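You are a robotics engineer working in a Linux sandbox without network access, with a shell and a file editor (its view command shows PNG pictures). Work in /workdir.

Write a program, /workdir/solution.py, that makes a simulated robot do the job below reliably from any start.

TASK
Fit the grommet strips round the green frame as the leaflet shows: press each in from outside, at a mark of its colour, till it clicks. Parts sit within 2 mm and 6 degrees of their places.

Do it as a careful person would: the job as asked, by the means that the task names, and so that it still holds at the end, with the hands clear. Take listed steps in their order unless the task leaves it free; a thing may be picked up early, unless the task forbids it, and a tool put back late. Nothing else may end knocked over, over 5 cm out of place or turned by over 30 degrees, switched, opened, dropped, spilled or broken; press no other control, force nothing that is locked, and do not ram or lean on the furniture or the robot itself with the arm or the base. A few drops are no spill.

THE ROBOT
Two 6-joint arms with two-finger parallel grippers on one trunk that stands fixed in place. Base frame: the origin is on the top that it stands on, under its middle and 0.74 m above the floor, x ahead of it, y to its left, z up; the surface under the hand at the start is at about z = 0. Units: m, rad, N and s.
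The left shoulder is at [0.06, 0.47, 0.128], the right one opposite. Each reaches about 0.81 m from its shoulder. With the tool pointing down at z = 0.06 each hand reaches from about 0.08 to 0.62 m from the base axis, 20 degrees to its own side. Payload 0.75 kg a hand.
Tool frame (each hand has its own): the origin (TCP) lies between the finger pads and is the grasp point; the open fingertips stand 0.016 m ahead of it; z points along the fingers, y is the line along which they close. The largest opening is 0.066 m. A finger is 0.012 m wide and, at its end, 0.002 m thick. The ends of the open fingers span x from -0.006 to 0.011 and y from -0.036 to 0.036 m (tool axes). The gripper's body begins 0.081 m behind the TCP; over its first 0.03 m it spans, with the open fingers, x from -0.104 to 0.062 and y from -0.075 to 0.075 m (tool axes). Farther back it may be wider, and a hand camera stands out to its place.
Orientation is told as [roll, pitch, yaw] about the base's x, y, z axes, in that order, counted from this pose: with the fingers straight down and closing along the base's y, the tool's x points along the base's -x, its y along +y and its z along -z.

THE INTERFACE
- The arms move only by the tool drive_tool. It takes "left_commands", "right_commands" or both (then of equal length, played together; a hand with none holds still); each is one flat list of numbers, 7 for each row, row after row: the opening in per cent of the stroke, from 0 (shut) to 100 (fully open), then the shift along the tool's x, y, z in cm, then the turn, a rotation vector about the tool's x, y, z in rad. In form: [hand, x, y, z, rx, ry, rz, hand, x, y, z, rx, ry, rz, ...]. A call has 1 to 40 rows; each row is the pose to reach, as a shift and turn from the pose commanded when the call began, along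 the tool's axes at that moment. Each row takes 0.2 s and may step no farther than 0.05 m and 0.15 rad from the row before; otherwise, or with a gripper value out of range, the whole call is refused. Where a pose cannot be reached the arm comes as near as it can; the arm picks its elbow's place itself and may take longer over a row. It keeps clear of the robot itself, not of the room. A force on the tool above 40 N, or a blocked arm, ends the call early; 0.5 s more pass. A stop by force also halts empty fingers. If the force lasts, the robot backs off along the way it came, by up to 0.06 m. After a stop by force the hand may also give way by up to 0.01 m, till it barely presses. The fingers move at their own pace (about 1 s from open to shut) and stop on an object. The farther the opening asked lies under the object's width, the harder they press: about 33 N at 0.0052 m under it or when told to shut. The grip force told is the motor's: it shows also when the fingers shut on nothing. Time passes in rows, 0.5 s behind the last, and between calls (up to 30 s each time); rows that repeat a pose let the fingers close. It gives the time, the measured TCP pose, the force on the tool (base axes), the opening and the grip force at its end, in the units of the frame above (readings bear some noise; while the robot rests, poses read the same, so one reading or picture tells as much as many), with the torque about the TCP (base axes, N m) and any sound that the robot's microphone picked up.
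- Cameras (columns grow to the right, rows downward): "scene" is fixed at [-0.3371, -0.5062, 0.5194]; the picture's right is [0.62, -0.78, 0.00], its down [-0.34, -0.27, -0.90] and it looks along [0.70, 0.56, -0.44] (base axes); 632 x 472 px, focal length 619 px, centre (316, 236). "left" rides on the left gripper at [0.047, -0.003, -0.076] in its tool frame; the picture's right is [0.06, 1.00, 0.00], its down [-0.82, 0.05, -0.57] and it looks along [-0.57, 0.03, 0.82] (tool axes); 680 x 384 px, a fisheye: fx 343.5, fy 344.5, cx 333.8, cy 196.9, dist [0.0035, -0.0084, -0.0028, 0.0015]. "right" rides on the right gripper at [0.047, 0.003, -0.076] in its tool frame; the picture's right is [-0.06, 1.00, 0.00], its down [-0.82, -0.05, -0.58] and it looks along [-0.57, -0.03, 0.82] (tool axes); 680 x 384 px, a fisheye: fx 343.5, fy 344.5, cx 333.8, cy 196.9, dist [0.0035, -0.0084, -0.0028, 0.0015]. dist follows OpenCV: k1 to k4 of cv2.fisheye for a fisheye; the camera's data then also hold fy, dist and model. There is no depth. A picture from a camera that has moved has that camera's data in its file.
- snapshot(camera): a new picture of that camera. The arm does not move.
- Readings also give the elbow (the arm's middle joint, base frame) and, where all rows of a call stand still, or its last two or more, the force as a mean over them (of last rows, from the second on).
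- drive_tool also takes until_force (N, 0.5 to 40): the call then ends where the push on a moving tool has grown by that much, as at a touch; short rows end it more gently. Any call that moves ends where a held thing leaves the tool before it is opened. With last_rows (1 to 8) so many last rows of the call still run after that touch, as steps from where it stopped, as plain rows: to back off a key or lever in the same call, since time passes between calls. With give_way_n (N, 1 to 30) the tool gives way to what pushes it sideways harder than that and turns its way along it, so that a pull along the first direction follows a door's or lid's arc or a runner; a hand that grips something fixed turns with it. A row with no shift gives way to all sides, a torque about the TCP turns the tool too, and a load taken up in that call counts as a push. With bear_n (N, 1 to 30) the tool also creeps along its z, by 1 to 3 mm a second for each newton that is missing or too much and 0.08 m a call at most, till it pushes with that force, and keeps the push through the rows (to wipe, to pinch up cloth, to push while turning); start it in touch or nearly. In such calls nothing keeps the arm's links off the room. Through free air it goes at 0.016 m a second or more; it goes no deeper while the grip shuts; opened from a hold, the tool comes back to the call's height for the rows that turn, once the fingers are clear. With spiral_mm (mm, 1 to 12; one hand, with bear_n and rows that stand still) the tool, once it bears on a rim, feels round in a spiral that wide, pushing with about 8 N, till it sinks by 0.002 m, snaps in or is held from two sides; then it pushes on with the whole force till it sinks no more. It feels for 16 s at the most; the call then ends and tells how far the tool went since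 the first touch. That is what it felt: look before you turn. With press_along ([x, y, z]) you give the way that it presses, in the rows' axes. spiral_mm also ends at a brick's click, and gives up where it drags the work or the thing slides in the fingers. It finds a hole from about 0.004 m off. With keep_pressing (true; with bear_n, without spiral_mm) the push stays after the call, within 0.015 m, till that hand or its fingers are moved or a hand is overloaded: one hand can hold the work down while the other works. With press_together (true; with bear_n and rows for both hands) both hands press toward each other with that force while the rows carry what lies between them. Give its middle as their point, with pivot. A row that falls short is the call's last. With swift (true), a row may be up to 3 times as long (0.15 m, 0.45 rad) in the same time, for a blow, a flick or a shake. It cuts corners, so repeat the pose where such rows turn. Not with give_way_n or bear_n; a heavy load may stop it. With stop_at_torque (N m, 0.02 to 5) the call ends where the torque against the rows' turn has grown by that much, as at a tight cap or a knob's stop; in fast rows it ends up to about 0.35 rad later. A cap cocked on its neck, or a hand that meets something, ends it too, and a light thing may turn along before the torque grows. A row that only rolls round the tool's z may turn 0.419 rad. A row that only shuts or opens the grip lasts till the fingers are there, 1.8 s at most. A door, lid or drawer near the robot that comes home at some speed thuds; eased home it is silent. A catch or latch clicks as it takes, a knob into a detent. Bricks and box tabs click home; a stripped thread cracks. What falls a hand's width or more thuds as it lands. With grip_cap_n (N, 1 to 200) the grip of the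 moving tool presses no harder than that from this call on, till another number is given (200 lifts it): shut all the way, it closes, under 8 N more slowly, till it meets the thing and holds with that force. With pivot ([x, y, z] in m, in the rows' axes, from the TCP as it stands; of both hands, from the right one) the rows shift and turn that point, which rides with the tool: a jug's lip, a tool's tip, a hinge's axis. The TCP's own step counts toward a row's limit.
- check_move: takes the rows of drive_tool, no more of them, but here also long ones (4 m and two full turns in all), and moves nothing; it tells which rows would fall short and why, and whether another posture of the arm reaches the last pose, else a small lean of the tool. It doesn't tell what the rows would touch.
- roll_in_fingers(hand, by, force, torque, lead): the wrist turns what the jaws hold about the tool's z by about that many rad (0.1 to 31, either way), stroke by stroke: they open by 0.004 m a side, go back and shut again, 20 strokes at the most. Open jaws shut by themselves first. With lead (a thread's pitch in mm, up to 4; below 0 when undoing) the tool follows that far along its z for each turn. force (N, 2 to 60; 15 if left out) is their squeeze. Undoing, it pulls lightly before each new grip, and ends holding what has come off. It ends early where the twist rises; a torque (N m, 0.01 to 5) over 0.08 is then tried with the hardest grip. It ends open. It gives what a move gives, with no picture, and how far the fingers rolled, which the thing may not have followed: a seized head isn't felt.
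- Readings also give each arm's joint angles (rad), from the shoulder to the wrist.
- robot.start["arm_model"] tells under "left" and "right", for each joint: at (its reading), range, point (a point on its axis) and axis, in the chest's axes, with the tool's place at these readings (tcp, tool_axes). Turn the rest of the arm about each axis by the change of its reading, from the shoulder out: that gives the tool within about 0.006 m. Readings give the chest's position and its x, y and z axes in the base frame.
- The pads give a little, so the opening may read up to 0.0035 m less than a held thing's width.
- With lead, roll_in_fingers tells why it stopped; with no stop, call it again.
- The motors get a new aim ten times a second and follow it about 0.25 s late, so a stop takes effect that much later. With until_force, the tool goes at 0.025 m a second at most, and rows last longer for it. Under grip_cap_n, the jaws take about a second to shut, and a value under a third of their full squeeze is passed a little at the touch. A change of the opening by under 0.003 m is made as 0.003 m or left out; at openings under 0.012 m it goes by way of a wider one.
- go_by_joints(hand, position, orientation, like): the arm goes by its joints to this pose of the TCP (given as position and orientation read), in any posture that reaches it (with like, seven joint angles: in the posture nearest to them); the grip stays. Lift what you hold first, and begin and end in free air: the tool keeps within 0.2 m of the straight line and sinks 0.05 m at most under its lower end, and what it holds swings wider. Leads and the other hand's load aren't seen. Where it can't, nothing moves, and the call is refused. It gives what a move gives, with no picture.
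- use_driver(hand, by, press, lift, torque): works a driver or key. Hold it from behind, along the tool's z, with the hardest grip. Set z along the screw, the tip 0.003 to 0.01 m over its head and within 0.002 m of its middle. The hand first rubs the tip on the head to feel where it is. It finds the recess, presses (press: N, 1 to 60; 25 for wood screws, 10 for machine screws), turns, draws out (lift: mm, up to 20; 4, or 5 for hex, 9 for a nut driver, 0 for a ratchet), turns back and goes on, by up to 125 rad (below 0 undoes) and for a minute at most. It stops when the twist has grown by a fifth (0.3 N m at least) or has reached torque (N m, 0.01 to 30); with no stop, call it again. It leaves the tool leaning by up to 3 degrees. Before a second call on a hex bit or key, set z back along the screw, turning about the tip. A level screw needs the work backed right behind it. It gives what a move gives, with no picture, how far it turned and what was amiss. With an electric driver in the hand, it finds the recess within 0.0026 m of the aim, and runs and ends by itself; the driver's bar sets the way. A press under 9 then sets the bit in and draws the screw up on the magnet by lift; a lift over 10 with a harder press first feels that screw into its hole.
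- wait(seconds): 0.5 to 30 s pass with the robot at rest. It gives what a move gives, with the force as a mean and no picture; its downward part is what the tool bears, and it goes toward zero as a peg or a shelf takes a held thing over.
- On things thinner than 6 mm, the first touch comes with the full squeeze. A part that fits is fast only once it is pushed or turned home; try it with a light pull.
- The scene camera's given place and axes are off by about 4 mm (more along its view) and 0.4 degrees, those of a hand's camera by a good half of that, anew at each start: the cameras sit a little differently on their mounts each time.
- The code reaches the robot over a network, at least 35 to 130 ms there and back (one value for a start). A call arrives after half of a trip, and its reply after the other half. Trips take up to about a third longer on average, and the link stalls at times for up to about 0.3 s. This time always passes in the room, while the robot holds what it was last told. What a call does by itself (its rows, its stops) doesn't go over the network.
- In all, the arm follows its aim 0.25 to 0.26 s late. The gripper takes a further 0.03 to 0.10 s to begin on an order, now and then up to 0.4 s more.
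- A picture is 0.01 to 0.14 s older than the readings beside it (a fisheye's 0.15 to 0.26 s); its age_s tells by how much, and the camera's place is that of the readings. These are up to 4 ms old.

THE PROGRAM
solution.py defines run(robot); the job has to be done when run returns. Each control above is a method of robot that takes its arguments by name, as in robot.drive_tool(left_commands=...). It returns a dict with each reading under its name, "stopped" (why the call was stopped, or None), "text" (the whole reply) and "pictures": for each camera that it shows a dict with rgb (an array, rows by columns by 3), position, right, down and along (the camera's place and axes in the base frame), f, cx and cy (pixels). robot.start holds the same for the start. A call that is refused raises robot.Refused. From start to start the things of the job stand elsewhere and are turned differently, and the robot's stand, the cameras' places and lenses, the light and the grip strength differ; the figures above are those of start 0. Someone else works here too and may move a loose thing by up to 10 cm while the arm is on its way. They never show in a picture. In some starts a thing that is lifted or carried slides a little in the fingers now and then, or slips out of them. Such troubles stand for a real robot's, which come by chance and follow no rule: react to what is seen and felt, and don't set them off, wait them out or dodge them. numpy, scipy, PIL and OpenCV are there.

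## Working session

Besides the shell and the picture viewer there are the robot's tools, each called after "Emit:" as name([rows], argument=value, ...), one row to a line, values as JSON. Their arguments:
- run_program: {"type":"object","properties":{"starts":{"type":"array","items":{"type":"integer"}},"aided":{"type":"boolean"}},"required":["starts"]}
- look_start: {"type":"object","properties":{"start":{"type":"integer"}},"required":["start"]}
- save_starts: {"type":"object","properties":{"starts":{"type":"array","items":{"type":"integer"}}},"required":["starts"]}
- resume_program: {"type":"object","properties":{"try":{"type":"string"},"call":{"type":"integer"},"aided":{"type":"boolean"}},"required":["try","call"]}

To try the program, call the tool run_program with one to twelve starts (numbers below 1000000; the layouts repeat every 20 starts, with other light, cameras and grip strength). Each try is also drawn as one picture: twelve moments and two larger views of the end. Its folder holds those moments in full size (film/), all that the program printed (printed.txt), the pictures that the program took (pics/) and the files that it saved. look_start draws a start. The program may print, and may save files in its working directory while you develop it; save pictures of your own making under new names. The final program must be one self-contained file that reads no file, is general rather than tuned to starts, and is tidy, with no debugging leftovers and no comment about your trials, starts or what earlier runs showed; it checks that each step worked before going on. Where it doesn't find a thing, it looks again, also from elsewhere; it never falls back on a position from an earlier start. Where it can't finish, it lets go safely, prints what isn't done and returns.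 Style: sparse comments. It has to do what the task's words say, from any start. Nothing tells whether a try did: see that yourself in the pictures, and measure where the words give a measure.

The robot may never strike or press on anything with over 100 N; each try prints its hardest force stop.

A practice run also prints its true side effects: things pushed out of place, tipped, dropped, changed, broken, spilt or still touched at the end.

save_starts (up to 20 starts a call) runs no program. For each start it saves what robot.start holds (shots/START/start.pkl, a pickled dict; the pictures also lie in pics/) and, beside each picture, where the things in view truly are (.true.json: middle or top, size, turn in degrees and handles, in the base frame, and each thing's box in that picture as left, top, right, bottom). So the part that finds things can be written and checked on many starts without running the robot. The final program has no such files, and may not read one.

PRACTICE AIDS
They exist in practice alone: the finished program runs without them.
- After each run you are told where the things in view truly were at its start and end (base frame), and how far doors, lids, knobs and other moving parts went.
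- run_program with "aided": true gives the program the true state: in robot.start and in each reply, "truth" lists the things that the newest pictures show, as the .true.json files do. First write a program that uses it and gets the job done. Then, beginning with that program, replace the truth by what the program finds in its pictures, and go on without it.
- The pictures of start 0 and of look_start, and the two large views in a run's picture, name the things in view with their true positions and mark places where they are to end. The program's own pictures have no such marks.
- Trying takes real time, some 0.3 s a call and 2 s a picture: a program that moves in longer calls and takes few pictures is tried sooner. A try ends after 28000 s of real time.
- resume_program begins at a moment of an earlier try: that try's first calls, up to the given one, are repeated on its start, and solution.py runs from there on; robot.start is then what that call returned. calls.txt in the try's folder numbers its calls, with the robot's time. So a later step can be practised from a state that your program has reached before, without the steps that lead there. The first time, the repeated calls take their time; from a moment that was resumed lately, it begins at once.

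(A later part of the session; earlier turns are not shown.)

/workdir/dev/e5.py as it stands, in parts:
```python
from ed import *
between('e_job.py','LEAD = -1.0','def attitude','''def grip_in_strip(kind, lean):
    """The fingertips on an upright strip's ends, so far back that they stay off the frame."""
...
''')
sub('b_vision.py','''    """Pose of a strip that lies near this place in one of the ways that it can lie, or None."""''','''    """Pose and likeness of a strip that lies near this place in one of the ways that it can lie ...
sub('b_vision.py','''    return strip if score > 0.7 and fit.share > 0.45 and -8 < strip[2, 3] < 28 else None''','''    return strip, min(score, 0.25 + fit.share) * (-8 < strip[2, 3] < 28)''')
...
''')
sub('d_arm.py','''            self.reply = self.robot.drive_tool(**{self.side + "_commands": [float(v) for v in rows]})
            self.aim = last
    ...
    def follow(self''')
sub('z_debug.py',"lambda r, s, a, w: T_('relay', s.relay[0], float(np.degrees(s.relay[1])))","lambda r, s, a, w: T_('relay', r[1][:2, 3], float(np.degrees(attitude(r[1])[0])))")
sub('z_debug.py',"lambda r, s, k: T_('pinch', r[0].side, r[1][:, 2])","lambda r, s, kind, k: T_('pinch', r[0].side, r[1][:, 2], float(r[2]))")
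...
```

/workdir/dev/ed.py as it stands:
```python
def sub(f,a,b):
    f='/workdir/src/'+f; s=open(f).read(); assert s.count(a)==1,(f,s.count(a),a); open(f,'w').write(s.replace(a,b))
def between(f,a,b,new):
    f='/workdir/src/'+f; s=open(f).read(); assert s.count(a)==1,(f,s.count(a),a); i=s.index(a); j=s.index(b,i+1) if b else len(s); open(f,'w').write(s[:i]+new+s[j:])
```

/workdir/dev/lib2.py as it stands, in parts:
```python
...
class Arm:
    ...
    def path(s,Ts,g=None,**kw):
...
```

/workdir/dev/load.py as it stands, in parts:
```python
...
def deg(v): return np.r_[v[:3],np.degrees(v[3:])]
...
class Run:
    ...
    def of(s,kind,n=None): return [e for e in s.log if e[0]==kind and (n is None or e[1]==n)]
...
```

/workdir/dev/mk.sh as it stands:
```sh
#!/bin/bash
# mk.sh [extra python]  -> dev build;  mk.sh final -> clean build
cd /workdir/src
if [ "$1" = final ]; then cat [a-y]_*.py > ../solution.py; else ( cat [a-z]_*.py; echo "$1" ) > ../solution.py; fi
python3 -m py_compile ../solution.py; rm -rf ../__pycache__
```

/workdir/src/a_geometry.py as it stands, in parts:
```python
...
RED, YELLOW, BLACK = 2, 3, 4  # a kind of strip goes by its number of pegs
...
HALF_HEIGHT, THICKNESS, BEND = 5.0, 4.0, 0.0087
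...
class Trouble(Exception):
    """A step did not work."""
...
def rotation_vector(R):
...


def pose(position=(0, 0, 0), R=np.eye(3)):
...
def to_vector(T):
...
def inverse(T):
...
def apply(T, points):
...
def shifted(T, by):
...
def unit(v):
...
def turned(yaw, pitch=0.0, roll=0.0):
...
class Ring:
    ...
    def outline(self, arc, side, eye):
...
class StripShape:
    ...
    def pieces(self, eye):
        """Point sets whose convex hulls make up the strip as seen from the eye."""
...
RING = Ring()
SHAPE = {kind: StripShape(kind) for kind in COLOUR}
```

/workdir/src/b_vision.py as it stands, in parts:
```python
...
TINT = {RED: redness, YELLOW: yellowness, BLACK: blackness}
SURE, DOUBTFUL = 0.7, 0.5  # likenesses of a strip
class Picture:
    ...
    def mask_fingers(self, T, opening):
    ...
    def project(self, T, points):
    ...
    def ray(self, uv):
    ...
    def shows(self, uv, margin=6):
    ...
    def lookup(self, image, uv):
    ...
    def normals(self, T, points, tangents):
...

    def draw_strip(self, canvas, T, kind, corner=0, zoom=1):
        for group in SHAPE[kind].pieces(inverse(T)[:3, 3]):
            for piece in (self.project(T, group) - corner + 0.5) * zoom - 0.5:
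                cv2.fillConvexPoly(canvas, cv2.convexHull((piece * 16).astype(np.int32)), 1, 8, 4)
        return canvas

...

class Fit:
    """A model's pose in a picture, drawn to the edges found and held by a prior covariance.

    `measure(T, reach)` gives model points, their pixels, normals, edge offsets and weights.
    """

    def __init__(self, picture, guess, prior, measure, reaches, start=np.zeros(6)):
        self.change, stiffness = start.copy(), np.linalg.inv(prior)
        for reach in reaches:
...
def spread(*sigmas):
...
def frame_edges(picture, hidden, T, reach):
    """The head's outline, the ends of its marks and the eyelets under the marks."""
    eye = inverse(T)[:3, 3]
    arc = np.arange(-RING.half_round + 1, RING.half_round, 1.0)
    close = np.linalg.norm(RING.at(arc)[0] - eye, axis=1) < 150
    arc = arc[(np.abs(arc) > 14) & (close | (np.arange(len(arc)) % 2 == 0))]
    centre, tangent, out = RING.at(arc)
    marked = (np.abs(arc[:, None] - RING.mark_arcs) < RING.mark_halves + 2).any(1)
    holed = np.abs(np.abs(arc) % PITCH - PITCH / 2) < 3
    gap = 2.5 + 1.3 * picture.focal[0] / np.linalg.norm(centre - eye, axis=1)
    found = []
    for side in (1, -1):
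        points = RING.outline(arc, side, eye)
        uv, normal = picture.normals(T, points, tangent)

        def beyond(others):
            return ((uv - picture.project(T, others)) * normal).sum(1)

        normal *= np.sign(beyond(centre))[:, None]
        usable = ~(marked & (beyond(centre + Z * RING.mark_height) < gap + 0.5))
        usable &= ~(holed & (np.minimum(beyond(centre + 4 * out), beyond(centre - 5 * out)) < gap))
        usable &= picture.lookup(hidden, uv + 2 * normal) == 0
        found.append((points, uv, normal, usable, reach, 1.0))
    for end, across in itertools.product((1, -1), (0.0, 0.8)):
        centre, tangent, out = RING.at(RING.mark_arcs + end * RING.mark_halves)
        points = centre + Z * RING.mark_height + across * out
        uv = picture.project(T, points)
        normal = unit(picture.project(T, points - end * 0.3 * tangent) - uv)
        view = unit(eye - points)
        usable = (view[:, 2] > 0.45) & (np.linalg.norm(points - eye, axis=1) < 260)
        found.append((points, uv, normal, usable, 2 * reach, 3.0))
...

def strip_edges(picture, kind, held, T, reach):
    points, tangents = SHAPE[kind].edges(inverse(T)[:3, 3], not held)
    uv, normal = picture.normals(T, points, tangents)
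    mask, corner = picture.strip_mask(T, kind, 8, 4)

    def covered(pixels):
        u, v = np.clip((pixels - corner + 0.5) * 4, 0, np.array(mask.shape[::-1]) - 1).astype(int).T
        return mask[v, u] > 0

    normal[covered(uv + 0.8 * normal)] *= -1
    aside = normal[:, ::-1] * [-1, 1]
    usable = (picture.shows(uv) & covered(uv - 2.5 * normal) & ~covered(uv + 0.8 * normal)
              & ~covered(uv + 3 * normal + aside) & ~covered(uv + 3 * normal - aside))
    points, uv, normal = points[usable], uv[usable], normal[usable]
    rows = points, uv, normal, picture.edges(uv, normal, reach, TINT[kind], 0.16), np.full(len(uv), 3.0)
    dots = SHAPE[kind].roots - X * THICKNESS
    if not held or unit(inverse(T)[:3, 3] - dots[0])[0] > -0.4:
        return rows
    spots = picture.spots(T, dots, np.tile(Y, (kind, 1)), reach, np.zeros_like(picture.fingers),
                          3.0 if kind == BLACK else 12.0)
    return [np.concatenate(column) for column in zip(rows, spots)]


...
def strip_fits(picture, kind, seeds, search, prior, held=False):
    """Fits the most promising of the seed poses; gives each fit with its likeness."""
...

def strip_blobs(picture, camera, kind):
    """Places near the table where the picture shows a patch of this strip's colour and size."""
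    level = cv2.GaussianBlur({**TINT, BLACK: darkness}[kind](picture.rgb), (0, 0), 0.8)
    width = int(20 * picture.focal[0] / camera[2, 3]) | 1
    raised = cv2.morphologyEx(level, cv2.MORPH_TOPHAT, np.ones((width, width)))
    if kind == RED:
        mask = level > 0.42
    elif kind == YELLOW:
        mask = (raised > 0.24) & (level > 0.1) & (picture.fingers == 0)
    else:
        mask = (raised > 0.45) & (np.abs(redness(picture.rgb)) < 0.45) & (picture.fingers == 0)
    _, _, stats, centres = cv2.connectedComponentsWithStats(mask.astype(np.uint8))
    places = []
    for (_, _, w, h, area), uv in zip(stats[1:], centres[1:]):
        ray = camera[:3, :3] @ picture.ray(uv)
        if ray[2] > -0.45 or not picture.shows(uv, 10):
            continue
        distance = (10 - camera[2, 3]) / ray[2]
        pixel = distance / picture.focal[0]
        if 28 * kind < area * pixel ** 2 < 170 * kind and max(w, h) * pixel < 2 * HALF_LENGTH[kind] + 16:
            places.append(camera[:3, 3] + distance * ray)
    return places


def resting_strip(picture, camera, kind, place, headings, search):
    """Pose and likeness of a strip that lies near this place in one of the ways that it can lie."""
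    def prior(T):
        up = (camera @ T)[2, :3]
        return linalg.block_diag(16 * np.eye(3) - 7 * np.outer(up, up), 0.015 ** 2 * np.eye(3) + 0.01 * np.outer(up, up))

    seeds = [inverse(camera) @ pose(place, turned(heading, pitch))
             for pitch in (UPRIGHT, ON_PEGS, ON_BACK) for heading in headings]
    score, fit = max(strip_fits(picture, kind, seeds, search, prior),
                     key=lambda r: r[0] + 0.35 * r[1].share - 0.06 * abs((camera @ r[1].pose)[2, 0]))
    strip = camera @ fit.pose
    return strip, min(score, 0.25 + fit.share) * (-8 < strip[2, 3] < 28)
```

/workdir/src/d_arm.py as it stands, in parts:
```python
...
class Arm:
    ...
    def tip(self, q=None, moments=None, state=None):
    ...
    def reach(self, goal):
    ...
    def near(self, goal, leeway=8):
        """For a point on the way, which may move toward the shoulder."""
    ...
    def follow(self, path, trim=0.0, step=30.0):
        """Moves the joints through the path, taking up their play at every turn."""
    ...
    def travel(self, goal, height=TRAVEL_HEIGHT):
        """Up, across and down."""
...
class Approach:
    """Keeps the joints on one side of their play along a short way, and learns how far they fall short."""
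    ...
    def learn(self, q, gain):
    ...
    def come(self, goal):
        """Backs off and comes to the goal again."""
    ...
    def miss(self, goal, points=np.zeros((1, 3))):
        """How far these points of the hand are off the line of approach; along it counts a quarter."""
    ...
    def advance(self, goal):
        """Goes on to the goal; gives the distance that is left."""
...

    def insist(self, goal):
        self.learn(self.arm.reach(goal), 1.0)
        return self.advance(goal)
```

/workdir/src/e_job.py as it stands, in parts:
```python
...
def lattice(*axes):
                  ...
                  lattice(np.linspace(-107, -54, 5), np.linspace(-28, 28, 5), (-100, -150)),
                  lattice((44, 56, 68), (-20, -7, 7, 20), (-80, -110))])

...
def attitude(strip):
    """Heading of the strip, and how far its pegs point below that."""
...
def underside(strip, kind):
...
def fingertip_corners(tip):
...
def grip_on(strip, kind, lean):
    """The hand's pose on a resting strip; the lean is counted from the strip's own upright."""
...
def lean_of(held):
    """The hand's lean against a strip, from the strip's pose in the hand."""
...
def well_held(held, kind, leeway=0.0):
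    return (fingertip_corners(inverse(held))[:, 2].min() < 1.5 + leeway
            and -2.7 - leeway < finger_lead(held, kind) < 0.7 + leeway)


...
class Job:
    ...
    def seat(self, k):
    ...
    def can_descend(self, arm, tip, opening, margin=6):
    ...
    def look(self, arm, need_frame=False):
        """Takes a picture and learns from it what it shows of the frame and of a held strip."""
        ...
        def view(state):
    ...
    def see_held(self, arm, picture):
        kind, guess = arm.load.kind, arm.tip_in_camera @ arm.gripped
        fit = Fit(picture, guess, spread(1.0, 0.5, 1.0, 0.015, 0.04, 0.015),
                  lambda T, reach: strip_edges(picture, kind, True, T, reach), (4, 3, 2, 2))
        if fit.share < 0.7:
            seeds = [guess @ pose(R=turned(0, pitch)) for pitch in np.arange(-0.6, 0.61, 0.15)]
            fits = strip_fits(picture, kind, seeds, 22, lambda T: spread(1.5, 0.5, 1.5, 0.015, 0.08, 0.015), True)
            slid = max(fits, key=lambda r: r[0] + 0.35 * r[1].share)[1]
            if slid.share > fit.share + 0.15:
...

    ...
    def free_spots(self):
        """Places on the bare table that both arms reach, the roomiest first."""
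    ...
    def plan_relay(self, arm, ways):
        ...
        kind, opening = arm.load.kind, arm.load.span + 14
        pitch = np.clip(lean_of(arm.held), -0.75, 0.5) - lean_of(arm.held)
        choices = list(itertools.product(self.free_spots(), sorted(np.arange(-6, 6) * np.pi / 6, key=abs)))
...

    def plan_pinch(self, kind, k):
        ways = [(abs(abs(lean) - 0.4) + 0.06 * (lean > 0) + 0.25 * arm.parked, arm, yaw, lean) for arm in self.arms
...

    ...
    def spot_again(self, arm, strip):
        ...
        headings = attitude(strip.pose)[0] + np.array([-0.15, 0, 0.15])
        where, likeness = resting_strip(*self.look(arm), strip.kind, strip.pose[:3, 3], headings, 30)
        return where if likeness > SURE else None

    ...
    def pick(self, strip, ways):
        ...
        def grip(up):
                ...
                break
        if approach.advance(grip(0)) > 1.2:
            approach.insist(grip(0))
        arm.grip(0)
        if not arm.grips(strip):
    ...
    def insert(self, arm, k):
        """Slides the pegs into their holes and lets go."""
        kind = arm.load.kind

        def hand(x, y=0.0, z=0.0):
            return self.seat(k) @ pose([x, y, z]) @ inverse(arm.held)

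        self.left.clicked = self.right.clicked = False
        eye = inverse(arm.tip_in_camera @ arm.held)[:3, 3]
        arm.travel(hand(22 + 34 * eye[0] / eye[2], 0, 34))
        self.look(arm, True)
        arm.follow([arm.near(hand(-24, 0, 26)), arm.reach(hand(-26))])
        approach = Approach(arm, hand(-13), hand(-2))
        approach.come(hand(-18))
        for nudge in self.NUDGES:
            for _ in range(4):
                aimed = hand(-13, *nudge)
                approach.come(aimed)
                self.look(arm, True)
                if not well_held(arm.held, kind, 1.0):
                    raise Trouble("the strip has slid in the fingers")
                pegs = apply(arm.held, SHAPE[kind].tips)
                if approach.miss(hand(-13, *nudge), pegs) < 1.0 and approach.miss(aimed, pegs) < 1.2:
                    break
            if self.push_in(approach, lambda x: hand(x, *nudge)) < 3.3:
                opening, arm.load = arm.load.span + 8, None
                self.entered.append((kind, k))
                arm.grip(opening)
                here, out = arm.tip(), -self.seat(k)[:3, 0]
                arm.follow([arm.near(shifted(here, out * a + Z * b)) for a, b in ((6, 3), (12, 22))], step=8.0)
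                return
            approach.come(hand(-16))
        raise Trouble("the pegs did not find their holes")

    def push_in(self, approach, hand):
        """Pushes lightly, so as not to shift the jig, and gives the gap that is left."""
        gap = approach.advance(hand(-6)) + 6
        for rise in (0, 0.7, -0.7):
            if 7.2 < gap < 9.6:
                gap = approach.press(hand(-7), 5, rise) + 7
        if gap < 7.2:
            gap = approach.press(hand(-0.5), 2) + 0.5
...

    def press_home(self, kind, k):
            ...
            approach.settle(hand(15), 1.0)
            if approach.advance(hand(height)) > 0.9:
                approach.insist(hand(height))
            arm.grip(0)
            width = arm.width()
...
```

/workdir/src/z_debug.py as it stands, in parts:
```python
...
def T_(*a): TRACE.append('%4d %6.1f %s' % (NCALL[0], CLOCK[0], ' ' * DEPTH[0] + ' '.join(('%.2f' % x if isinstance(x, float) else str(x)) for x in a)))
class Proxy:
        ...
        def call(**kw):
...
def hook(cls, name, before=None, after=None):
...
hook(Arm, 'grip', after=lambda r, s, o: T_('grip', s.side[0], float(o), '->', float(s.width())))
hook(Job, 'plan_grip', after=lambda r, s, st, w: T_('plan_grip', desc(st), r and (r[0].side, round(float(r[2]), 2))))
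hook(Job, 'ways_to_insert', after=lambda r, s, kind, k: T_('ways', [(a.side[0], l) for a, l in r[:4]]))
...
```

```bash
cd /workdir; for r in 033_start1 033_start6 034_start7 034_start19 034_start6 034_start4; do python3 - $r <<'E'
import sys,re,numpy as np,collections
L=open(f'/workdir/runs/{sys.argv[1]}/trace.txt').read().split('\n'); out=collections.defaultdict(list)
for i,l in enumerate(L):
    m=re.search(r'grip (.) 0.00 -> (\S+)',l)
    if m and i+1<len(L) and ' held ' in L[i+1] and 'advance' in L[i-1]:
        h=re.search(r'lean (\S+) lead (\S+) d \[([^\]]*)\]',L[i+1]); d=[float(x) for x in h[3].split()]
        a=[float(x) for x in re.search(r'advance \[([^\]]*)\]',L[i-1])[1].split()]
        out[m[1],round(float(m[2])/9.4)].append([d[0],d[2],float(h[2]),np.hypot(*a[:2]),a[2]])
np.set_printoptions(precision=2,suppress=True)
for k in sorted(out): v=np.array(out[k]); print(sys.argv[1],k,len(v),'dx dz lead advxy advz',v.mean(0),v.std(0))
E
done
```

```text
033_start1 ('l', 2) 4 dx dz lead advxy advz [ 0.33 -0.64 -0.73  0.66 -0.25] [0.28 0.41 0.4  0.44 0.37]
033_start1 ('l', 3) 5 dx dz lead advxy advz [ 0.05 -0.42  0.21  0.99  0.18] [0.29 1.03 0.25 0.39 0.55]
033_start1 ('l', 4) 1 dx dz lead advxy advz [-0.36  0.1  -1.17  0.96  0.25] [0. 0. 0. 0. 0.]
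033_start1 ('r', 2) 4 dx dz lead advxy advz [ 0.17  0.02 -0.51  0.97 -0.58] [0.09 0.41 0.41 0.31 0.83]
033_start1 ('r', 3) 4 dx dz lead advxy advz [-0.24  0.03 -0.57  0.67  0.12] [0.27 0.29 0.53 0.44 0.63]
033_start1 ('r', 4) 61 dx dz lead advxy advz [ 0.22 -0.11 -0.4   0.85 -0.09] [0.3  0.3  0.51 0.43 0.69]
033_start6 ('l', 2) 4 dx dz lead advxy advz [-0.34 -0.33 -0.28  0.45 -0.19] [0.19 0.23 0.36 0.09 0.65]
033_start6 ('l', 3) 2 dx dz lead advxy advz [-0.84  0.38  0.13  0.64 -1.02] [0.27 0.08 0.32 0.13 1.04]
033_start6 ('r', 2) 4 dx dz lead advxy advz [ 0.12 -0.5  -1.07  0.44  0.44] [0.25 0.18 0.02 0.15 0.41]
033_start6 ('r', 3) 58 dx dz lead advxy advz [ 0.09 -0.04 -0.13  0.86  0.02] [0.25 0.3  0.64 0.5  0.61]
033_start6 ('r', 4) 61 dx dz lead advxy advz [ 0.31 -0.28 -0.44  0.92 -0.08] [0.27 0.18 0.62 0.54 0.62]
034_start7 ('l', 2) 4 dx dz lead advxy advz [-0.4  -0.54 -0.02  1.06 -1.18] [0.28 0.24 0.56 0.63 0.72]
034_start7 ('l', 3) 3 dx dz lead advxy advz [-1.04 -0.09 -0.19  0.61 -0.27] [0.28 0.12 0.64 0.35 0.08]
034_start7 ('r', 2) 4 dx dz lead advxy advz [ 0.55 -0.48 -1.12  0.67  0.57] [0.29 0.34 0.24 0.31 0.19]
034_start7 ('r', 3) 1 dx dz lead advxy advz [ 0.18  0.   -0.45  0.58 -0.23] [0. 0. 0. 0. 0.]
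034_start7 ('r', 4) 6 dx dz lead advxy advz [ 0.34 -0.07 -0.9   0.7  -0.3 ] [0.3  0.24 0.73 0.37 0.49]
034_start19 ('l', 2) 4 dx dz lead advxy advz [ 0.32 -0.21 -1.28  0.44 -0.13] [0.2  0.21 0.65 0.43 0.27]
034_start19 ('l', 3) 3 dx dz lead advxy advz [ 0.07  0.26 -0.73  0.75 -0.91] [0.24 0.58 0.52 0.24 1.21]
034_start19 ('r', 2) 4 dx dz lead advxy advz [-0.09 -0.17 -0.8   0.59 -0.18] [0.23 0.37 0.17 0.57 0.34]
034_start19 ('r', 3) 4 dx dz lead advxy advz [-0.23  0.17 -1.64  0.86  0.13] [0.14 0.41 0.48 0.4  0.68]
034_start19 ('r', 4) 7 dx dz lead advxy advz [ 0.   -0.39 -0.82  0.47 -0.04] [0.28 0.25 0.61 0.24 0.39]
034_start6 ('l', 2) 4 dx dz lead advxy advz [ 0.23 -0.08 -0.99  0.54 -0.72] [0.29 0.82 0.43 0.1  0.5 ]
034_start6 ('l', 3) 3 dx dz lead advxy advz [-0.01  0.24 -1.1   2.13 -1.22] [0.64 0.51 1.03 1.36 0.91]
034_start6 ('r', 2) 4 dx dz lead advxy advz [ 0.35 -0.44 -0.6   0.81 -0.03] [0.26 0.2  0.78 0.35 0.09]
034_start6 ('r', 3) 4 dx dz lead advxy advz [ 0.51  0.33 -0.58  1.01  0.02] [0.76 0.89 0.65 0.42 0.18]
034_start6 ('r', 4) 22 dx dz lead advxy advz [ 0.01 -0.23 -1.01  1.   -0.14] [0.44 0.17 0.55 0.46 0.65]Traceback (most recent call last):
  File "<stdin>", line 6, in <module>
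TypeError: 'NoneType' object is not subscriptable
```

```bash
cd /workdir; python3 - <<'E'
import sys; sys.path.insert(0,'dev')
from ed import *
between('b_vision.py','''    def draw_strip(self''','''class Fit:''','''    def draw_strip(self, canvas, T, kind, corner=0, zoom=1, plate=1):
        plates, pegs = SHAPE[kind].pieces(inverse(T)[:3, 3])
        for group, value in ((plates, plate), (pegs, 1)):
            for piece in (self.project(T, group) - corner + 0.5) * zoom - 0.5:
                cv2.fillConvexPoly(canvas, cv2.convexHull((piece * 16).astype(np.int32)), value, 8, 4)
        return canvas


''')
between('b_vision.py','''def strip_edges(''','''def strip_blobs(''','''class StripView:
    """A strip of one kind in a picture. Seen from straight above, a black plate shines and counts less."""

    def __init__(self, picture, kind, held=False, shiny=False):
        self.picture, self.kind, self.shape, self.held = picture, kind, SHAPE[kind], held
        self.plate = 0.5 if shiny else 1.0

    def silhouette(self, T, margin, zoom):
        uv = self.picture.project(T, self.shape.corners)
        corner = np.floor(uv.min(0)) - margin
        size = (uv.max(0) + margin - corner).astype(int) * zoom
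        return self.picture.draw_strip(np.zeros(size[::-1], np.float32), T, self.kind, corner, zoom, self.plate), corner

    def edges(self, T, reach):
        picture, eye = self.picture, inverse(T)[:3, 3]
        points, tangents = self.shape.edges(eye, not self.held)
        uv, normal = picture.normals(T, points, tangents)
        mask, corner = self.silhouette(T, 8, 4)

        def covered(pixels):
            u, v = np.clip((pixels - corner + 0.5) * 4, 0, np.array(mask.shape[::-1]) - 1).astype(int).T
            return mask[v, u] > 0

        normal[covered(uv + 0.8 * normal)] *= -1
        aside = normal[:, ::-1] * [-1, 1]
        usable = (picture.shows(uv) & covered(uv - 2.5 * normal) & ~covered(uv + 0.8 * normal)
                  & ~covered(uv + 3 * normal + aside) & ~covered(uv + 3 * normal - aside))
        points, uv, normal = points[usable], uv[usable], normal[usable]
        weight = np.where(points[:, 0] > self.shape.sag + 0.2, 3.0, 3 * self.plate ** 2)
        rows = points, uv, normal, picture.edges(uv, normal, reach, TINT[self.kind], 0.16), weight
        dots = self.shape.roots - X * THICKNESS
        if not self.held or unit(eye - dots[0])[0] > -0.4:
            return rows
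        spots = picture.spots(T, dots, np.tile(Y, (self.kind, 1)), reach, np.zeros_like(picture.fingers),
                              3.0 if self.kind == BLACK else 12.0)
        return [np.concatenate(column) for column in zip(rows, spots)]

    def fit(self, guess, prior):
        return Fit(self.picture, guess, prior, self.edges, (4, 3, 2, 2))

    def match(self, level, T, search):
        """Slides the silhouette over the tint image; gives the likeness and the shifted pose."""
        mask, corner = self.silhouette(T, 6, 3)
        template = cv2.resize(mask, None, fx=1 / 3, fy=1 / 3, interpolation=cv2.INTER_AREA)
        if self.held:
            trim = 7 + int(0.08 * template.shape[1])
            template, corner = template[:, trim:-trim], corner + [trim, 0]
        size = np.array(template.shape[::-1]) + 2 * search
        region = cv2.getRectSubPix(level, tuple(map(int, size)), tuple(corner - search + (size - 1) / 2))
        _, score, _, at = cv2.minMaxLoc(cv2.matchTemplate(region, template, cv2.TM_CCOEFF_NORMED))
        uv = self.picture.project(T, np.zeros(3)) + at - search
        return score, pose(self.picture.ray(uv) * np.linalg.norm(T[:3, 3]), T[:3, :3])

    def search(self, seeds, reach, prior):
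        """Fits the most promising of the seed poses; gives each fit with its likeness."""
        level, fingers = TINT[self.kind](self.picture.rgb), self.picture.fingers > 0
        if self.kind == BLACK and not self.held:
            level = np.where(fingers, np.median(level[~fingers]), level)
        matches = sorted((self.match(level, T, reach) for T in seeds), key=lambda match: -match[0])
        fits = [self.fit(T, prior(T)) for _, T in matches[:5]]
        return [(self.match(level, fit.pose, 1)[0], fit) for fit in fits]


''')
sub('b_vision.py','''    score, fit = max(strip_fits(picture, kind, seeds, search, prior),
''','''    view = StripView(picture, kind, shiny=kind == BLACK and unit(camera[:3, 3] - place)[2] > 0.9)
    score, fit = max(view.search(seeds, search, prior),
''')
between('e_job.py','''        kind, guess = arm.load.kind, arm.tip_in_camera @ arm.gripped''','''            slid = max(''','''        view, guess = StripView(picture, arm.load.kind, held=True), arm.tip_in_camera @ arm.gripped
        fit = view.fit(guess, spread(1.0, 0.5, 1.0, 0.015, 0.04, 0.015))
        if fit.share < 0.7:
            seeds = [guess @ pose(R=turned(0, pitch)) for pitch in np.arange(-0.6, 0.61, 0.15)]
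            fits = view.search(seeds, 22, lambda T: spread(1.5, 0.5, 1.5, 0.015, 0.08, 0.015))
''')
sub('b_vision.py','''        usable &= picture.lookup(hidden, uv + 2 * normal) == 0
''','''        # A wall that is seen at a grazing angle mirrors the table.
        grazing = np.abs(side * (unit(eye - centre) * out).sum(1) - 0.19) < 0.17
        usable &= (picture.lookup(hidden, uv + 2 * normal) == 0) & ~(grazing & (gap > 5.5))
''')
E
python3 - <<'E'
exec(open('/workdir/dev/load.py').read())
eye=np.array([130.,0,100]); arc=np.array([RING.half_round/2]); c,t,o=RING.at(arc); print(c,o,RING.outline(arc,1,eye),RING.outline(arc,-1,eye))
E
```

```text
[[105.2  -0.    0. ]] [[ 1. -0.  0.]] [[108.28  -0.    -2.5 ]] [[102.12  -0.     2.5 ]]
```

```bash
cd /workdir; python3 - <<'E'
import sys; sys.path.insert(0,'dev')
from ed import *
sub('b_vision.py','''    gap = 2.5 + 1.3 * picture.focal[0] / np.linalg.norm(centre - eye, axis=1)
''','''    distance = np.linalg.norm(centre - eye, axis=1)
    gap = 2.5 + 1.3 * picture.focal[0] / distance
''')
sub('b_vision.py','''~(grazing & (gap > 5.5))''','''~(grazing & (distance < 150))''')
between('d_arm.py','''    def insist(''',None,'''    def land(self, goal):
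        """Goes on to the goal, and comes again while the fingertips are off it."""
        self.advance(goal)
        self.learn(self.arm.reach(goal), 0.5)
        for _ in range(4):
            if (np.abs(apply(inverse(goal), self.arm.tip()[:3, 3])) < [0.9, 2.0, 1.1]).all():
                return
            self.come(goal)


''')
sub('e_job.py','''        if approach.advance(grip(0)) > 1.2:
            approach.insist(grip(0))
''','''        approach.land(grip(0))
''')
sub('e_job.py','''            if approach.advance(hand(height)) > 0.9:
                approach.insist(hand(height))
''','''            approach.land(hand(height))
''')
sub('e_job.py','''headings, 30)''','''headings, 42)''')
sub('e_job.py','''lattice((44, 56, 68), (-20, -7, 7, 20), (-80, -110))''','''lattice((35, 48, 61), (-20, -7, 7, 20), (-86, -115))''')
sub('e_job.py','''    return (fingertip_corners(inverse(held))[:, 2].min() < 1.5 + leeway
''','''    return (fingertip_corners(inverse(held))[:, 2].min() < 1.5 + leeway and lean_of(held) > -0.33 - 0.1 * leeway
''')
between('e_job.py','''        pitch = np.clip(lean_of(arm.held), -0.75, 0.5)''','''    def plan_pinch(''','''        pitch = np.clip(lean_of(arm.held), -0.62, 0.5) - lean_of(arm.held)
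        choices = []
        for spot, yaw in itertools.product(self.free_spots(), sorted(np.arange(-6, 6) * np.pi / 6, key=abs)):
            down = pose(spot, turned(yaw, pitch))
            choices.append((shifted(down, -Z * underside(down, kind)), pose(spot + Z * HALF_HEIGHT, turned(yaw))))
        demands = [*itertools.product((14, 9), ways[:3]), *itertools.product((7,), ways + [(arm, -0.15)])]
        for margin, (taker, lean) in demands:
            for down, upright in choices:
                if (self.can_descend(taker, grip_on(upright, kind, lean), opening, margin)
                        and self.can_descend(arm, down @ inverse(arm.held), opening, margin)):
                    return down, upright
        raise Trouble("there is no free spot to put the strip down")

''')
between('e_job.py','''        kind = arm.load.kind

        def hand(x, y=0.0, z=0.0):''','''            if self.push_in(''','''        kind = arm.load.kind
        pegs = SHAPE[kind].tips.mean(0)

        def in_line():
            return (self.seat(k) @ inverse(arm.held))[:3, :3]

        def hand(x, y=0.0, z=0.0):
            return pose(apply(self.seat(k), pegs + [x, y, z]) - axes @ apply(arm.held, pegs), axes)

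        self.left.clicked = self.right.clicked = False
        axes, eye = in_line(), inverse(arm.tip_in_camera @ arm.held)[:3, 3]
        arm.travel(hand(22 + 34 * eye[0] / eye[2], 0, 34))
        self.look(arm, True)
        axes = in_line()
        arm.follow([arm.near(hand(-24, 0, 26)), arm.reach(hand(-26))])
        approach = Approach(arm, hand(-13), hand(-2))
        approach.come(hand(-18))
        for nudge in self.NUDGES:
            for _ in range(4):
                aimed = hand(-13, *nudge)
                approach.come(aimed)
                self.look(arm, True)
                if not well_held(arm.held, kind, 1.0):
                    raise Trouble("the strip has slid in the fingers")
                tips = apply(arm.held, SHAPE[kind].tips)
                if (np.abs(rotation_vector(axes.T @ in_line())) > [0.015, 0.04, 0.025]).any():
                    axes = in_line()
                elif approach.miss(hand(-13, *nudge), tips) < 1.0 and approach.miss(aimed, tips) < 1.2:
                    break
''')
sub('e_job.py','''        gap = approach.advance(hand(-6)) + 6
        for rise in (0, 0.7, -0.7):
''','''        gap = approach.advance(hand(-6)) + 6
        if approach.miss(hand(-gap)) > 2.5:
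            return np.inf
        for rise in (0, 0.7, -0.7):
''')
sub('z_debug.py','''hook(Job, 'plan_grip',''','''hook(Approach, 'land', after=lambda r, s, g: T_('landed', apply(inverse(g), s.arm.tip()[:3, 3])))
hook(Job, 'plan_grip',''')
E
sed -n '/    def insert(/,/    def press_home/p' src/e_job.py; cat dev/t32.py
```

```text
    def insert(self, arm, k):
        """Slides the pegs into their holes and lets go."""
        kind = arm.load.kind
        pegs = SHAPE[kind].tips.mean(0)

        def in_line():
            return (self.seat(k) @ inverse(arm.held))[:3, :3]

        def hand(x, y=0.0, z=0.0):
            return pose(apply(self.seat(k), pegs + [x, y, z]) - axes @ apply(arm.held, pegs), axes)

        self.left.clicked = self.right.clicked = False
        axes, eye = in_line(), inverse(arm.tip_in_camera @ arm.held)[:3, 3]
        arm.travel(hand(22 + 34 * eye[0] / eye[2], 0, 34))
        self.look(arm, True)
        axes = in_line()
        arm.follow([arm.near(hand(-24, 0, 26)), arm.reach(hand(-26))])
        approach = Approach(arm, hand(-13), hand(-2))
        approach.come(hand(-18))
        for nudge in self.NUDGES:
            for _ in range(4):
                aimed = hand(-13, *nudge)
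                approach.come(aimed)
                self.look(arm, True)
                if not well_held(arm.held, kind, 1.0):
                    raise Trouble("the strip has slid in the fingers")
                tips = apply(arm.held, SHAPE[kind].tips)
                if (np.abs(rotation_vector(axes.T @ in_line())) > [0.015, 0.04, 0.025]).any():
                    axes = in_line()
                elif approach.miss(hand(-13, *nudge), tips) < 1.0 and approach.miss(aimed, tips) < 1.2:
                    break
            if self.push_in(approach, lambda x: hand(x, *nudge)) < 3.3:
                opening, arm.load = arm.load.span + 8, None
                self.entered.append((kind, k))
                arm.grip(opening)
                here, out = arm.tip(), -self.seat(k)[:3, 0]
                arm.follow([arm.near(shifted(here, out * a + Z * b)) for a, b in ((6, 3), (12, 22))], step=8.0)
                return
            approach.come(hand(-16))
        raise Trouble("the pegs did not find their holes")

    def push_in(self, approach, hand):
        """Pushes lightly, so as not to shift the jig, and gives the gap that is left."""
        gap = approach.advance(hand(-6)) + 6
        if approach.miss(hand(-gap)) > 2.5:
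            return np.inf
        for rise in (0, 0.7, -0.7):
            if 7.2 < gap < 9.6:
                gap = approach.press(hand(-7), 5, rise) + 7
        if gap < 7.2:
            gap = approach.press(hand(-0.5), 2) + 0.5
            for rise in (0, -0.5, 0.5):
                if gap > 2.6:
                    gap = approach.press(hand(-1), 5, rise) + 1
        approach.press(hand(-gap), 0)
        self.belief.loosen_frame(0.4)
        return gap

    def press_home(self, kind, k):
from load import *
import load
def pic(r,n,tip):
    p=r.pic(n); side=r.call[n][3]['camera']; w=[e[4][side+'_gripper_width'] for m,e in sorted(r.call.items()) if m<n and e[2]=='drive_tool'][-1]; p.mask_fingers(tip,w*1000); return p
F=[]
m0=match_strip
def ms(p,l,k,T,s,held=False):
    o=m0(p,l,k,T,s,held)
    if s==1: F.append([o[0],T])
    return o
load.match_strip=ms
f0=Fit.__init__; S={}
def f1(s,*a): f0(s,*a); S[id(s.pose)]=s
Fit.__init__=f1
def show(cam):
    best={}
    for sc,T in F:
        W=cam@T; a=np.degrees(attitude(W)); k=int(round(a[1]/23)); v=sc+.2*S[id(T)].share
        if v>best.get(k,(0,))[0]: best[k]=(v,'%.2f/%.2f %s %.0f/%.0f'%(sc,S[id(T)].share,np.round(W[:3,3],1),*a))
    F.clear(); return '  |  '.join(b[1] for b in sorted(best.values(),reverse=True))
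if __name__=='__main__':
  r=Run(sys.argv[1])
  for _,n,side,kind,prior,old,cam,tip in r.of('spot'):
    p=pic(r,n,tip); h=attitude(prior)[0]+np.array([-.15,0,.15])
    T=resting_strip(p,cam,kind,prior[:3,3],h,30); print(n,side[0],kind,T is not None,show(cam))
  tips={e[2]:e[7] for e in r.of('frame')}
  for _,n,cam,kinds,near,found in r.of('strips')[:int(sys.argv[2])]:
    p=pic(r,n,tips[r.call[n][3]['camera']]); print(n)
    for kind in kinds:
        for pl in strip_blobs(p,cam,kind):
            T=resting_strip(p,cam,kind,pl,np.arange(24)*np.pi/12,5); print('   ',kind,T is not None,show(cam))
```

```bash
cd /workdir; cat > dev/t32.py <<'E'
from load import *
def pic(r,n,tip):
    p=r.pic(n); side=r.call[n][3]['camera']; w=[e[4][side+'_gripper_width'] for m,e in sorted(r.call.items()) if m<n and e[2]=='drive_tool'][-1]; p.mask_fingers(tip,w*1000); return p
if __name__=='__main__':
 for name in sys.argv[1:]:
  r=Run(name); cnt=0; ok=[]
  for _,n,side,kind,prior,old,cam,tip in r.of('spot'):
    up=unit(cam[:3,3]-prior[:3,3])[2]
    if old is None: cnt+=1
    if old is None and cnt>5: continue
    p=pic(r,n,tip); h=attitude(prior)[0]+np.array([-.15,0,.15])
    T,like=resting_strip(p,cam,kind,prior[:3,3],h,42)
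    if old is None or up>.9: print(name,n,side[0],kind,'up %.2f like %.2f'%(up,like),old is not None,deg(to_vector(inverse(prior)@T)))
    else: ok.append([like,*np.abs(deg(to_vector(inverse(old)@T)))])
  print(name,'others min like',np.min(ok,0)[0],'max diff',np.max(ok,0)[1:])
E
cd dev; python3 t32.py 034_start19 034_start6 034_start4
```

```text
034_start19 27 r 4 up 1.00 like 0.87 True [ 0.42  0.01  1.99 -0.02 -0.5  -0.37]
034_start19 56 r 4 up 0.99 like 0.71 False [-1.    0.24 -0.28  0.23  0.39 -0.26]
034_start19 61 r 4 up 0.99 like 0.71 False [-0.95  0.5  -0.09 -0.16  0.23 -0.5 ]
034_start19 66 r 4 up 0.99 like 0.71 False [-0.93  0.42 -0.05  0.06  0.25 -0.66]
034_start19 71 r 4 up 0.99 like 0.71 False [-1.18  0.52 -0.69  0.02  0.34 -0.71]
034_start19 76 r 4 up 0.99 like 0.71 False [-1.05  0.43 -0.7  -0.06  0.48 -0.57]
034_start19 406 r 4 up 0.97 like 0.76 True [-0.06  0.02 -0.33  0.01  0.11  0.08]
034_start19 408 r 4 up 0.97 like 0.74 True [-1.12 -0.07 -0.17 -0.19 -0.15  0.02]
034_start19 others min like 0.7429577464788732 max diff [0.45 0.51 0.55 0.18 0.11 0.44]
034_start6 43 l 4 up 0.99 like 0.23 False [ 6.2   5.19  1.16  1.74 23.16 -8.48]
034_start6 66 l 4 up 1.00 like 0.70 False [ 2.35  2.53  3.45 -0.08  0.06  0.13]
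034_start6 73 r 4 up 0.97 like 0.77 True [ 0.18 -0.88 -1.7   0.28  0.56 -1.2 ]
034_start6 90 l 4 up 1.00 like 0.70 False [ 0.88  3.16  4.35 -0.23  0.22 -0.44]
034_start6 97 l 4 up 1.00 like 0.73 False [ 0.17  2.54  0.06  0.06  0.11 -0.57]
034_start6 105 r 4 up 0.98 like 0.78 True [ 0.42 -0.89 -1.71  0.37  0.58 -0.82]
034_start6 121 l 4 up 1.00 like 0.70 False [ 4.01  3.62  3.31 -0.01  0.23 -0.35]
034_start6 142 r 4 up 0.98 like 0.78 True [-0.95 -1.96 -0.4  -0.08  0.51 -0.54]
034_start6 164 r 4 up 0.98 like 0.77 True [-0.23 -1.19 -0.61  0.13  0.36 -0.62]
034_start6 209 r 4 up 0.97 like 0.81 True [-0.39 -1.58 -1.47 -0.19  0.67 -0.2 ]
034_start6 278 r 4 up 0.97 like 0.76 True [-0.07 -1.93 -1.5  -0.    0.65 -0.3 ]
034_start6 309 r 4 up 0.98 like 0.81 True [-0.71 -1.19 -0.63  0.22  0.83 -0.55]
034_start6 332 r 4 up 0.98 like 0.76 True [-0.22 -1.57 -1.35 -0.13  0.43 -0.61]
034_start6 396 r 4 up 0.98 like 0.79 True [-1.08 -2.06 -0.11  0.07  0.52 -0.52]
034_start6 427 r 4 up 0.98 like 0.81 True [-0.73 -1.66 -0.79  0.18  0.47 -0.78]
034_start6 477 r 4 up 0.98 like 0.77 True [-1.29 -1.63  0.36  0.2   0.68 -0.49]
034_start6 511 r 4 up 0.97 like 0.77 True [-1.1  -2.1   0.07  0.2   0.62 -0.66]
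034_start6 548 r 4 up 0.98 like 0.79 True [-0.55 -1.79 -1.    0.23  0.49 -0.67]
034_start6 578 r 4 up 0.98 like 0.77 True [-0.97 -1.86  0.05 -0.19  0.66 -0.15]
034_start6 622 r 4 up 0.98 like 0.77 True [-1.33 -2.02  0.34  0.39  0.66 -0.98]
034_start6 820 l 3 up 0.97 like 0.74 True [ 0.99  3.28  2.56  0.23 -0.24  1.12]
034_start6 823 l 3 up 0.97 like 0.90 True [ 2.48  0.61 -1.63  0.18  0.86 -0.94]
034_start6 956 r 3 up 0.98 like 0.93 True [ -4.81   7.33   5.07   0.93 -22.79  -4.74]
034_start6 others min like 0.7007042253521127 max diff [0.9  1.5  1.28 0.22 0.12 0.2 ]
034_start4 42 l 4 up 0.99 like 0.79 False [-2.36 -0.35  1.97  0.14  0.17  0.4 ]
034_start4 49 l 4 up 0.99 like 0.81 False [-0.88  1.23 -0.31  0.11  0.42 -0.11]
034_start4 56 l 4 up 0.99 like 0.79 False [-0.65  1.62 -0.57  0.15  0.17 -0.17]
034_start4 63 l 4 up 0.99 like 0.79 False [-0.37  1.91 -0.68  0.2   0.12  0.  ]
034_start4 70 l 4 up 0.99 like 0.78 False [-0.67  1.5  -0.55  0.16  0.2  -0.07]
034_start4 835 l 3 up 0.97 like 0.94 True [-2.33  0.87  2.02 -0.03  0.35 -0.26]
034_start4 837 l 3 up 0.96 like 0.91 True [ 0.37  0.55 -0.   -0.04  0.29  0.1 ]
034_start4 others min like 0.766383945941925 max diff [0.73 0.62 0.8  0.25 0.13 0.35]
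```

```bash
cd /workdir; python3 - <<'E'
import sys; sys.path.insert(0,'dev')
from ed import *
sub('e_job.py','''return where if likeness > SURE else None''','''return where if likeness > (SURE + DOUBTFUL) / 2 else None''')
E
dev/mk.sh "PLACES = [PLACES[i] for i in (0,1,6)]"; cat > dev/sum.sh <<'E'
#!/bin/bash
# one line per place
for r in "$@"; do for d in /workdir/runs/$r*; do echo "## $d"; grep -E "=====|INSERT|PUSH|TROUBLE|grip . 0.00 -> (1[0-3]|[0-9])\.|heard|FAILED|PUT_DOWN|RESCUE|SEARCH_ROUND|SURVEY" $d/trace.txt | sed -n '/=====/,$p' | sed 's/  */ /g; s/ frame \[.*//; s/!! heard: /*/; s/grip . 0.00 -> /w/; s/PUT_DOWN/v/; s/SEARCH_ROUND/SR/; s/ lead .* lean / @/; s/PUSH gap /P/; s/INSERT \(.\).*/\1/; s/TROUBLE [a-z_]* \(.\{,40\}\).*/[\1]/' | awk '{ n=$1; $1=""; t=$2; $2=""; if ($3=="=====") printf "\n%s %d",n,t; printf "%s", $0}' | sed 's/  */ /g; s/===== //; s/ @-0.1[3-7]//g' | cut -c1-${W:-260}; echo; done; done
E
chmod +x dev/sum.sh
```

```text
(no output)
```

Emit:
run_program(starts=[7,19,6,4], aided=true)

```text
start 7: the program ran to its end; ended at 408 s after 193 calls; force stops 0; side effects: none; picture: runs/035_start7/film.png
truly, at the start (base frame, m): frame jig middle [0.275, 0.276, 0.049], turned -97.0 degrees; short grommet strip middle [0.208, -0.313, 0.013], turned -90.0 degrees; short grommet strip middle [0.208, -0.251, 0.013], turned -90.0 degrees; medium grommet strip middle [0.266, -0.313, 0.013], turned -90.0 degrees; medium grommet strip middle [0.266, -0.251, 0.013], turned -90.0 degrees; long grommet strip middle [0.323, -0.302, 0.013], turned -90.0 degrees; long grommet strip middle [0.323, -0.22, 0.013], turned -90.0 degrees; long grommet strip middle [0.323, -0.138, 0.013], turned -90.0 degrees; long grommet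 strip middle [0.368, -0.302, 0.013], turned -90.0 degrees; long grommet strip middle [0.368, -0.22, 0.013], turned -90.0 degrees; long grommet strip middle [0.368, -0.138, 0.013], turned -90.0 degrees; medium grommet strip middle [0.266, -0.189, 0.013], turned -90.0 degrees; medium grommet strip middle [0.266, -0.127, 0.013], turned -90.0 degrees; short grommet strip middle [0.208, -0.189, 0.013], turned -90.0 degrees; short grommet strip middle [0.208, -0.127, 0.013], turned -90.0 degrees; grommet leaflet middle [0.556, 0.069, 0.133], turned -91.0 degrees
truly, at the end (base frame, m): frame jig middle [0.275, 0.276, 0.049], turned -97.0 degrees; short grommet strip middle [0.208, -0.313, 0.013], turned -90.0 degrees; short grommet strip middle [0.208, -0.251, 0.013], turned -90.0 degrees; medium grommet strip middle [0.266, -0.313, 0.013], turned -90.0 degrees; medium grommet strip middle [0.266, -0.251, 0.013], turned -90.0 degrees; long grommet strip middle [0.343, 0.016, 0.085], turned 69.0 degrees; long grommet strip middle [0.323, -0.22, 0.013], turned -90.0 degrees; long grommet strip middle [0.323, -0.138, 0.013], turned -90.0 degrees; long grommet strip middle [0.368, -0.302, 0.013], turned -90.0 degrees; long grommet strip middle [0.368, -0.22, 0.013], turned -90.0 degrees; long grommet strip middle [0.312, -0.03, 0.085], turned 41.0 degrees; medium grommet strip middle [0.266, -0.189, 0.013], turned -90.0 degrees; medium grommet strip middle [0.354, 0.067, 0.085], turned 87.0 degrees; short grommet strip middle [0.208, -0.189, 0.013], turned -90.0 degrees; short grommet strip middle [0.208, -0.127, 0.013], turned -90.0 degrees; grommet strip board middle [0.275, -0.22, 0.006], turned -90.0 degrees
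calls 193 sim 408.3 real 188 cpu 11 done 3 troubles 0

start 19: the program ran to its end; ended at 379 s after 170 calls; force stops 0; side effects: none; picture: runs/035_start19/film.png
truly, at the start (base frame, m): frame jig middle [0.29, 0.259, 0.049], turned -90.0 degrees; short grommet strip middle [0.208, -0.363, 0.013], turned -90.0 degrees; short grommet strip middle [0.208, -0.301, 0.013], turned -90.0 degrees; medium grommet strip middle [0.266, -0.363, 0.013], turned -90.0 degrees; medium grommet strip middle [0.266, -0.301, 0.013], turned -90.0 degrees; long grommet strip middle [0.323, -0.352, 0.013], turned -90.0 degrees; long grommet strip middle [0.323, -0.27, 0.013], turned -90.0 degrees; long grommet strip middle [0.323, -0.188, 0.013], turned -90.0 degrees; long grommet strip middle [0.368, -0.352, 0.013], turned -90.0 degrees; long grommet strip middle [0.368, -0.27, 0.013], turned -90.0 degrees; long grommet strip middle [0.368, -0.188, 0.013], turned -90.0 degrees; medium grommet strip middle [0.266, -0.239, 0.013], turned -90.0 degrees; medium grommet strip middle [0.266, -0.177, 0.013], turned -90.0 degrees; short grommet strip middle [0.208, -0.239, 0.013], turned -90.0 degrees; short grommet strip middle [0.208, -0.177, 0.013], turned -90.0 degrees; grommet strip board middle [0.275, -0.27, 0.006], turned -90.0 degrees
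truly, at the end (base frame, m): frame jig middle [0.29, 0.259, 0.049], turned -90.0 degrees; short grommet strip middle [0.208, -0.363, 0.013], turned -90.0 degrees; short grommet strip middle [0.208, -0.301, 0.013], turned -90.0 degrees; medium grommet strip middle [0.266, -0.363, 0.013], turned -90.0 degrees; medium grommet strip middle [0.395, 0.061, 0.085], turned 94.0 degrees; long grommet strip middle [0.364, -0.04, 0.085], turned 48.0 degrees; long grommet strip middle [0.323, -0.27, 0.013], turned -90.0 degrees; long grommet strip middle [0.39, 0.01, 0.085], turned 76.0 degrees; long grommet strip middle [0.368, -0.352, 0.013], turned -90.0 degrees; long grommet strip middle [0.368, -0.27, 0.013], turned -90.0 degrees; long grommet strip middle [0.368, -0.188, 0.013], turned -90.0 degrees; medium grommet strip middle [0.115, -0.005, 0.005], turned -86.0 degrees; medium grommet strip middle [0.266, -0.177, 0.013], turned -90.0 degrees; short grommet strip middle [0.208, -0.239, 0.013], turned -90.0 degrees; short grommet strip middle [0.208, -0.177, 0.013], turned -90.0 degrees; grommet strip board middle [0.275, -0.27, 0.006], turned -90.0 degrees
The yellow strip for hole 17.5: the strip lies where no hand can take it.
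calls 170 sim 379.3 real 175 cpu 12 done 3 troubles 1

start 6: the program ran to its end; ended at 1083 s after 459 calls; force stops 0; side effects: none; picture: runs/035_start6/film.png
truly, at the start (base frame, m): frame jig middle [0.36, 0.246, 0.049], turned -95.0 degrees; short grommet strip middle [0.255, -0.364, 0.013], turned -89.0 degrees; short grommet strip middle [0.254, -0.302, 0.013], turned -89.0 degrees; medium grommet strip middle [0.313, -0.363, 0.013], turned -89.0 degrees; medium grommet strip middle [0.312, -0.301, 0.013], turned -89.0 degrees; long grommet strip middle [0.37, -0.351, 0.013], turned -89.0 degrees; long grommet strip middle [0.369, -0.269, 0.013], turned -89.0 degrees; long grommet strip middle [0.367, -0.187, 0.013], turned -89.0 degrees; long grommet strip middle [0.415, -0.35, 0.013], turned -89.0 degrees; long grommet strip middle [0.414, -0.268, 0.013], turned -89.0 degrees; long grommet strip middle [0.412, -0.186, 0.013], turned -89.0 degrees; medium grommet strip middle [0.311, -0.239, 0.013], turned -89.0 degrees; medium grommet strip middle [0.31, -0.177, 0.013], turned -89.0 degrees; short grommet strip middle [0.253, -0.24, 0.013], turned -89.0 degrees; short grommet strip middle [0.252, -0.178, 0.013], turned -89.0 degrees; grommet strip board middle [0.321, -0.27, 0.006], turned -89.0 degrees
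truly, at the end (base frame, m): frame jig middle [0.36, 0.246, 0.049], turned -95.0 degrees; short grommet strip middle [0.255, -0.364, 0.013], turned -89.0 degrees; short grommet strip middle [0.254, -0.302, 0.013], turned -89.0 degrees; medium grommet strip middle [0.313, -0.363, 0.013], turned -89.0 degrees; medium grommet strip middle [0.312, -0.301, 0.013], turned -89.0 degrees; long grommet strip middle [0.477, -0.035, 0.005], turned -103.0 degrees; long grommet strip middle [0.501, -0.076, 0.005], turned -31.0 degrees; long grommet strip middle [0.367, -0.187, 0.013], turned -89.0 degrees; long grommet strip middle [0.41, -0.058, 0.085], turned 43.0 degrees; long grommet strip middle [0.414, -0.268, 0.013], turned -89.0 degrees; long grommet strip middle [0.412, -0.186, 0.013], turned -89.0 degrees; medium grommet strip middle [0.448, 0.041, 0.085], turned 90.0 degrees; medium grommet strip middle [0.31, -0.177, 0.013], turned -89.0 degrees; short grommet strip middle [0.253, -0.24, 0.013], turned -89.0 degrees; short grommet strip middle [0.252, -0.178, 0.013], turned -89.0 degrees; grommet strip board middle [0.321, -0.27, 0.006], turned -89.0 degrees
The black strip for hole 23: the strip has slid in the fingers.
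The black strip for hole 23: the strip has slid in the fingers.
The black strip for hole 23: the strip lies where no hand can take it.
The black strip for hole 23: the strip has fallen out of its holes.
The black strip for hole 23: the strip could not be taken in a good grip.
The black strip for hole 23: the strip has fallen out of its holes.
The black strip for hole 23: the strip lies where no hand can take it.
The black strip for hole 23: the strip lies where no hand can take it.
Not done: the black strip at hole 23.
calls 459 sim 1082.9 real 427 cpu 27 done 2 troubles 9

start 4: the program ran to its end; ended at 465 s after 203 calls; force stops 1, the hardest at 40 N; side effects: none; picture: runs/035_start4/film.png
truly, at the start (base frame, m): frame jig middle [0.34, 0.259, 0.049], turned -90.0 degrees; short grommet strip middle [0.258, -0.363, 0.013], turned -90.0 degrees; short grommet strip middle [0.258, -0.301, 0.013], turned -90.0 degrees; medium grommet strip middle [0.316, -0.363, 0.013], turned -90.0 degrees; medium grommet strip middle [0.316, -0.301, 0.013], turned -90.0 degrees; long grommet strip middle [0.373, -0.352, 0.013], turned -90.0 degrees; long grommet strip middle [0.373, -0.27, 0.013], turned -90.0 degrees; long grommet strip middle [0.373, -0.188, 0.013], turned -90.0 degrees; long grommet strip middle [0.418, -0.352, 0.013], turned -90.0 degrees; long grommet strip middle [0.418, -0.27, 0.013], turned -90.0 degrees; long grommet strip middle [0.418, -0.188, 0.013], turned -90.0 degrees; medium grommet strip middle [0.316, -0.239, 0.013], turned -90.0 degrees; medium grommet strip middle [0.316, -0.177, 0.013], turned -90.0 degrees; short grommet strip middle [0.258, -0.239, 0.013], turned -90.0 degrees; short grommet strip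 middle [0.258, -0.177, 0.013], turned -90.0 degrees; grommet strip board middle [0.325, -0.27, 0.006], turned -90.0 degrees
truly, at the end (base frame, m): frame jig middle [0.34, 0.259, 0.049], turned -90.0 degrees; short grommet strip middle [0.258, -0.363, 0.013], turned -90.0 degrees; short grommet strip middle [0.258, -0.301, 0.013], turned -90.0 degrees; medium grommet strip middle [0.316, -0.363, 0.013], turned -90.0 degrees; medium grommet strip middle [0.315, -0.301, 0.013], turned -87.0 degrees; long grommet strip middle [0.441, 0.01, 0.085], turned 76.0 degrees; long grommet strip middle [0.373, -0.27, 0.013], turned -90.0 degrees; long grommet strip middle [0.373, -0.188, 0.013], turned -90.0 degrees; long grommet strip middle [0.416, -0.04, 0.085], turned 48.0 degrees; long grommet strip middle [0.418, -0.27, 0.013], turned -90.0 degrees; long grommet strip middle [0.418, -0.188, 0.013], turned -90.0 degrees; medium grommet strip middle [0.316, -0.239, 0.013], turned -90.0 degrees; medium grommet strip middle [0.445, 0.062, 0.085], turned 95.0 degrees; short grommet strip middle [0.258, -0.239, 0.013], turned -90.0 degrees; short grommet strip middle [0.258, -0.177, 0.013], turned -90.0 degrees; grommet strip board middle [0.325, -0.27, 0.006], turned -90.0 degrees
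The black strip for hole 29: stopped in row 6 (right hand): the force on the tool passed its limit at 40 N (the readings are from after the stop); the commanded pose is now the measured one.
calls 203 sim 464.6 real 199 cpu 13 done 3 troubles 1
```

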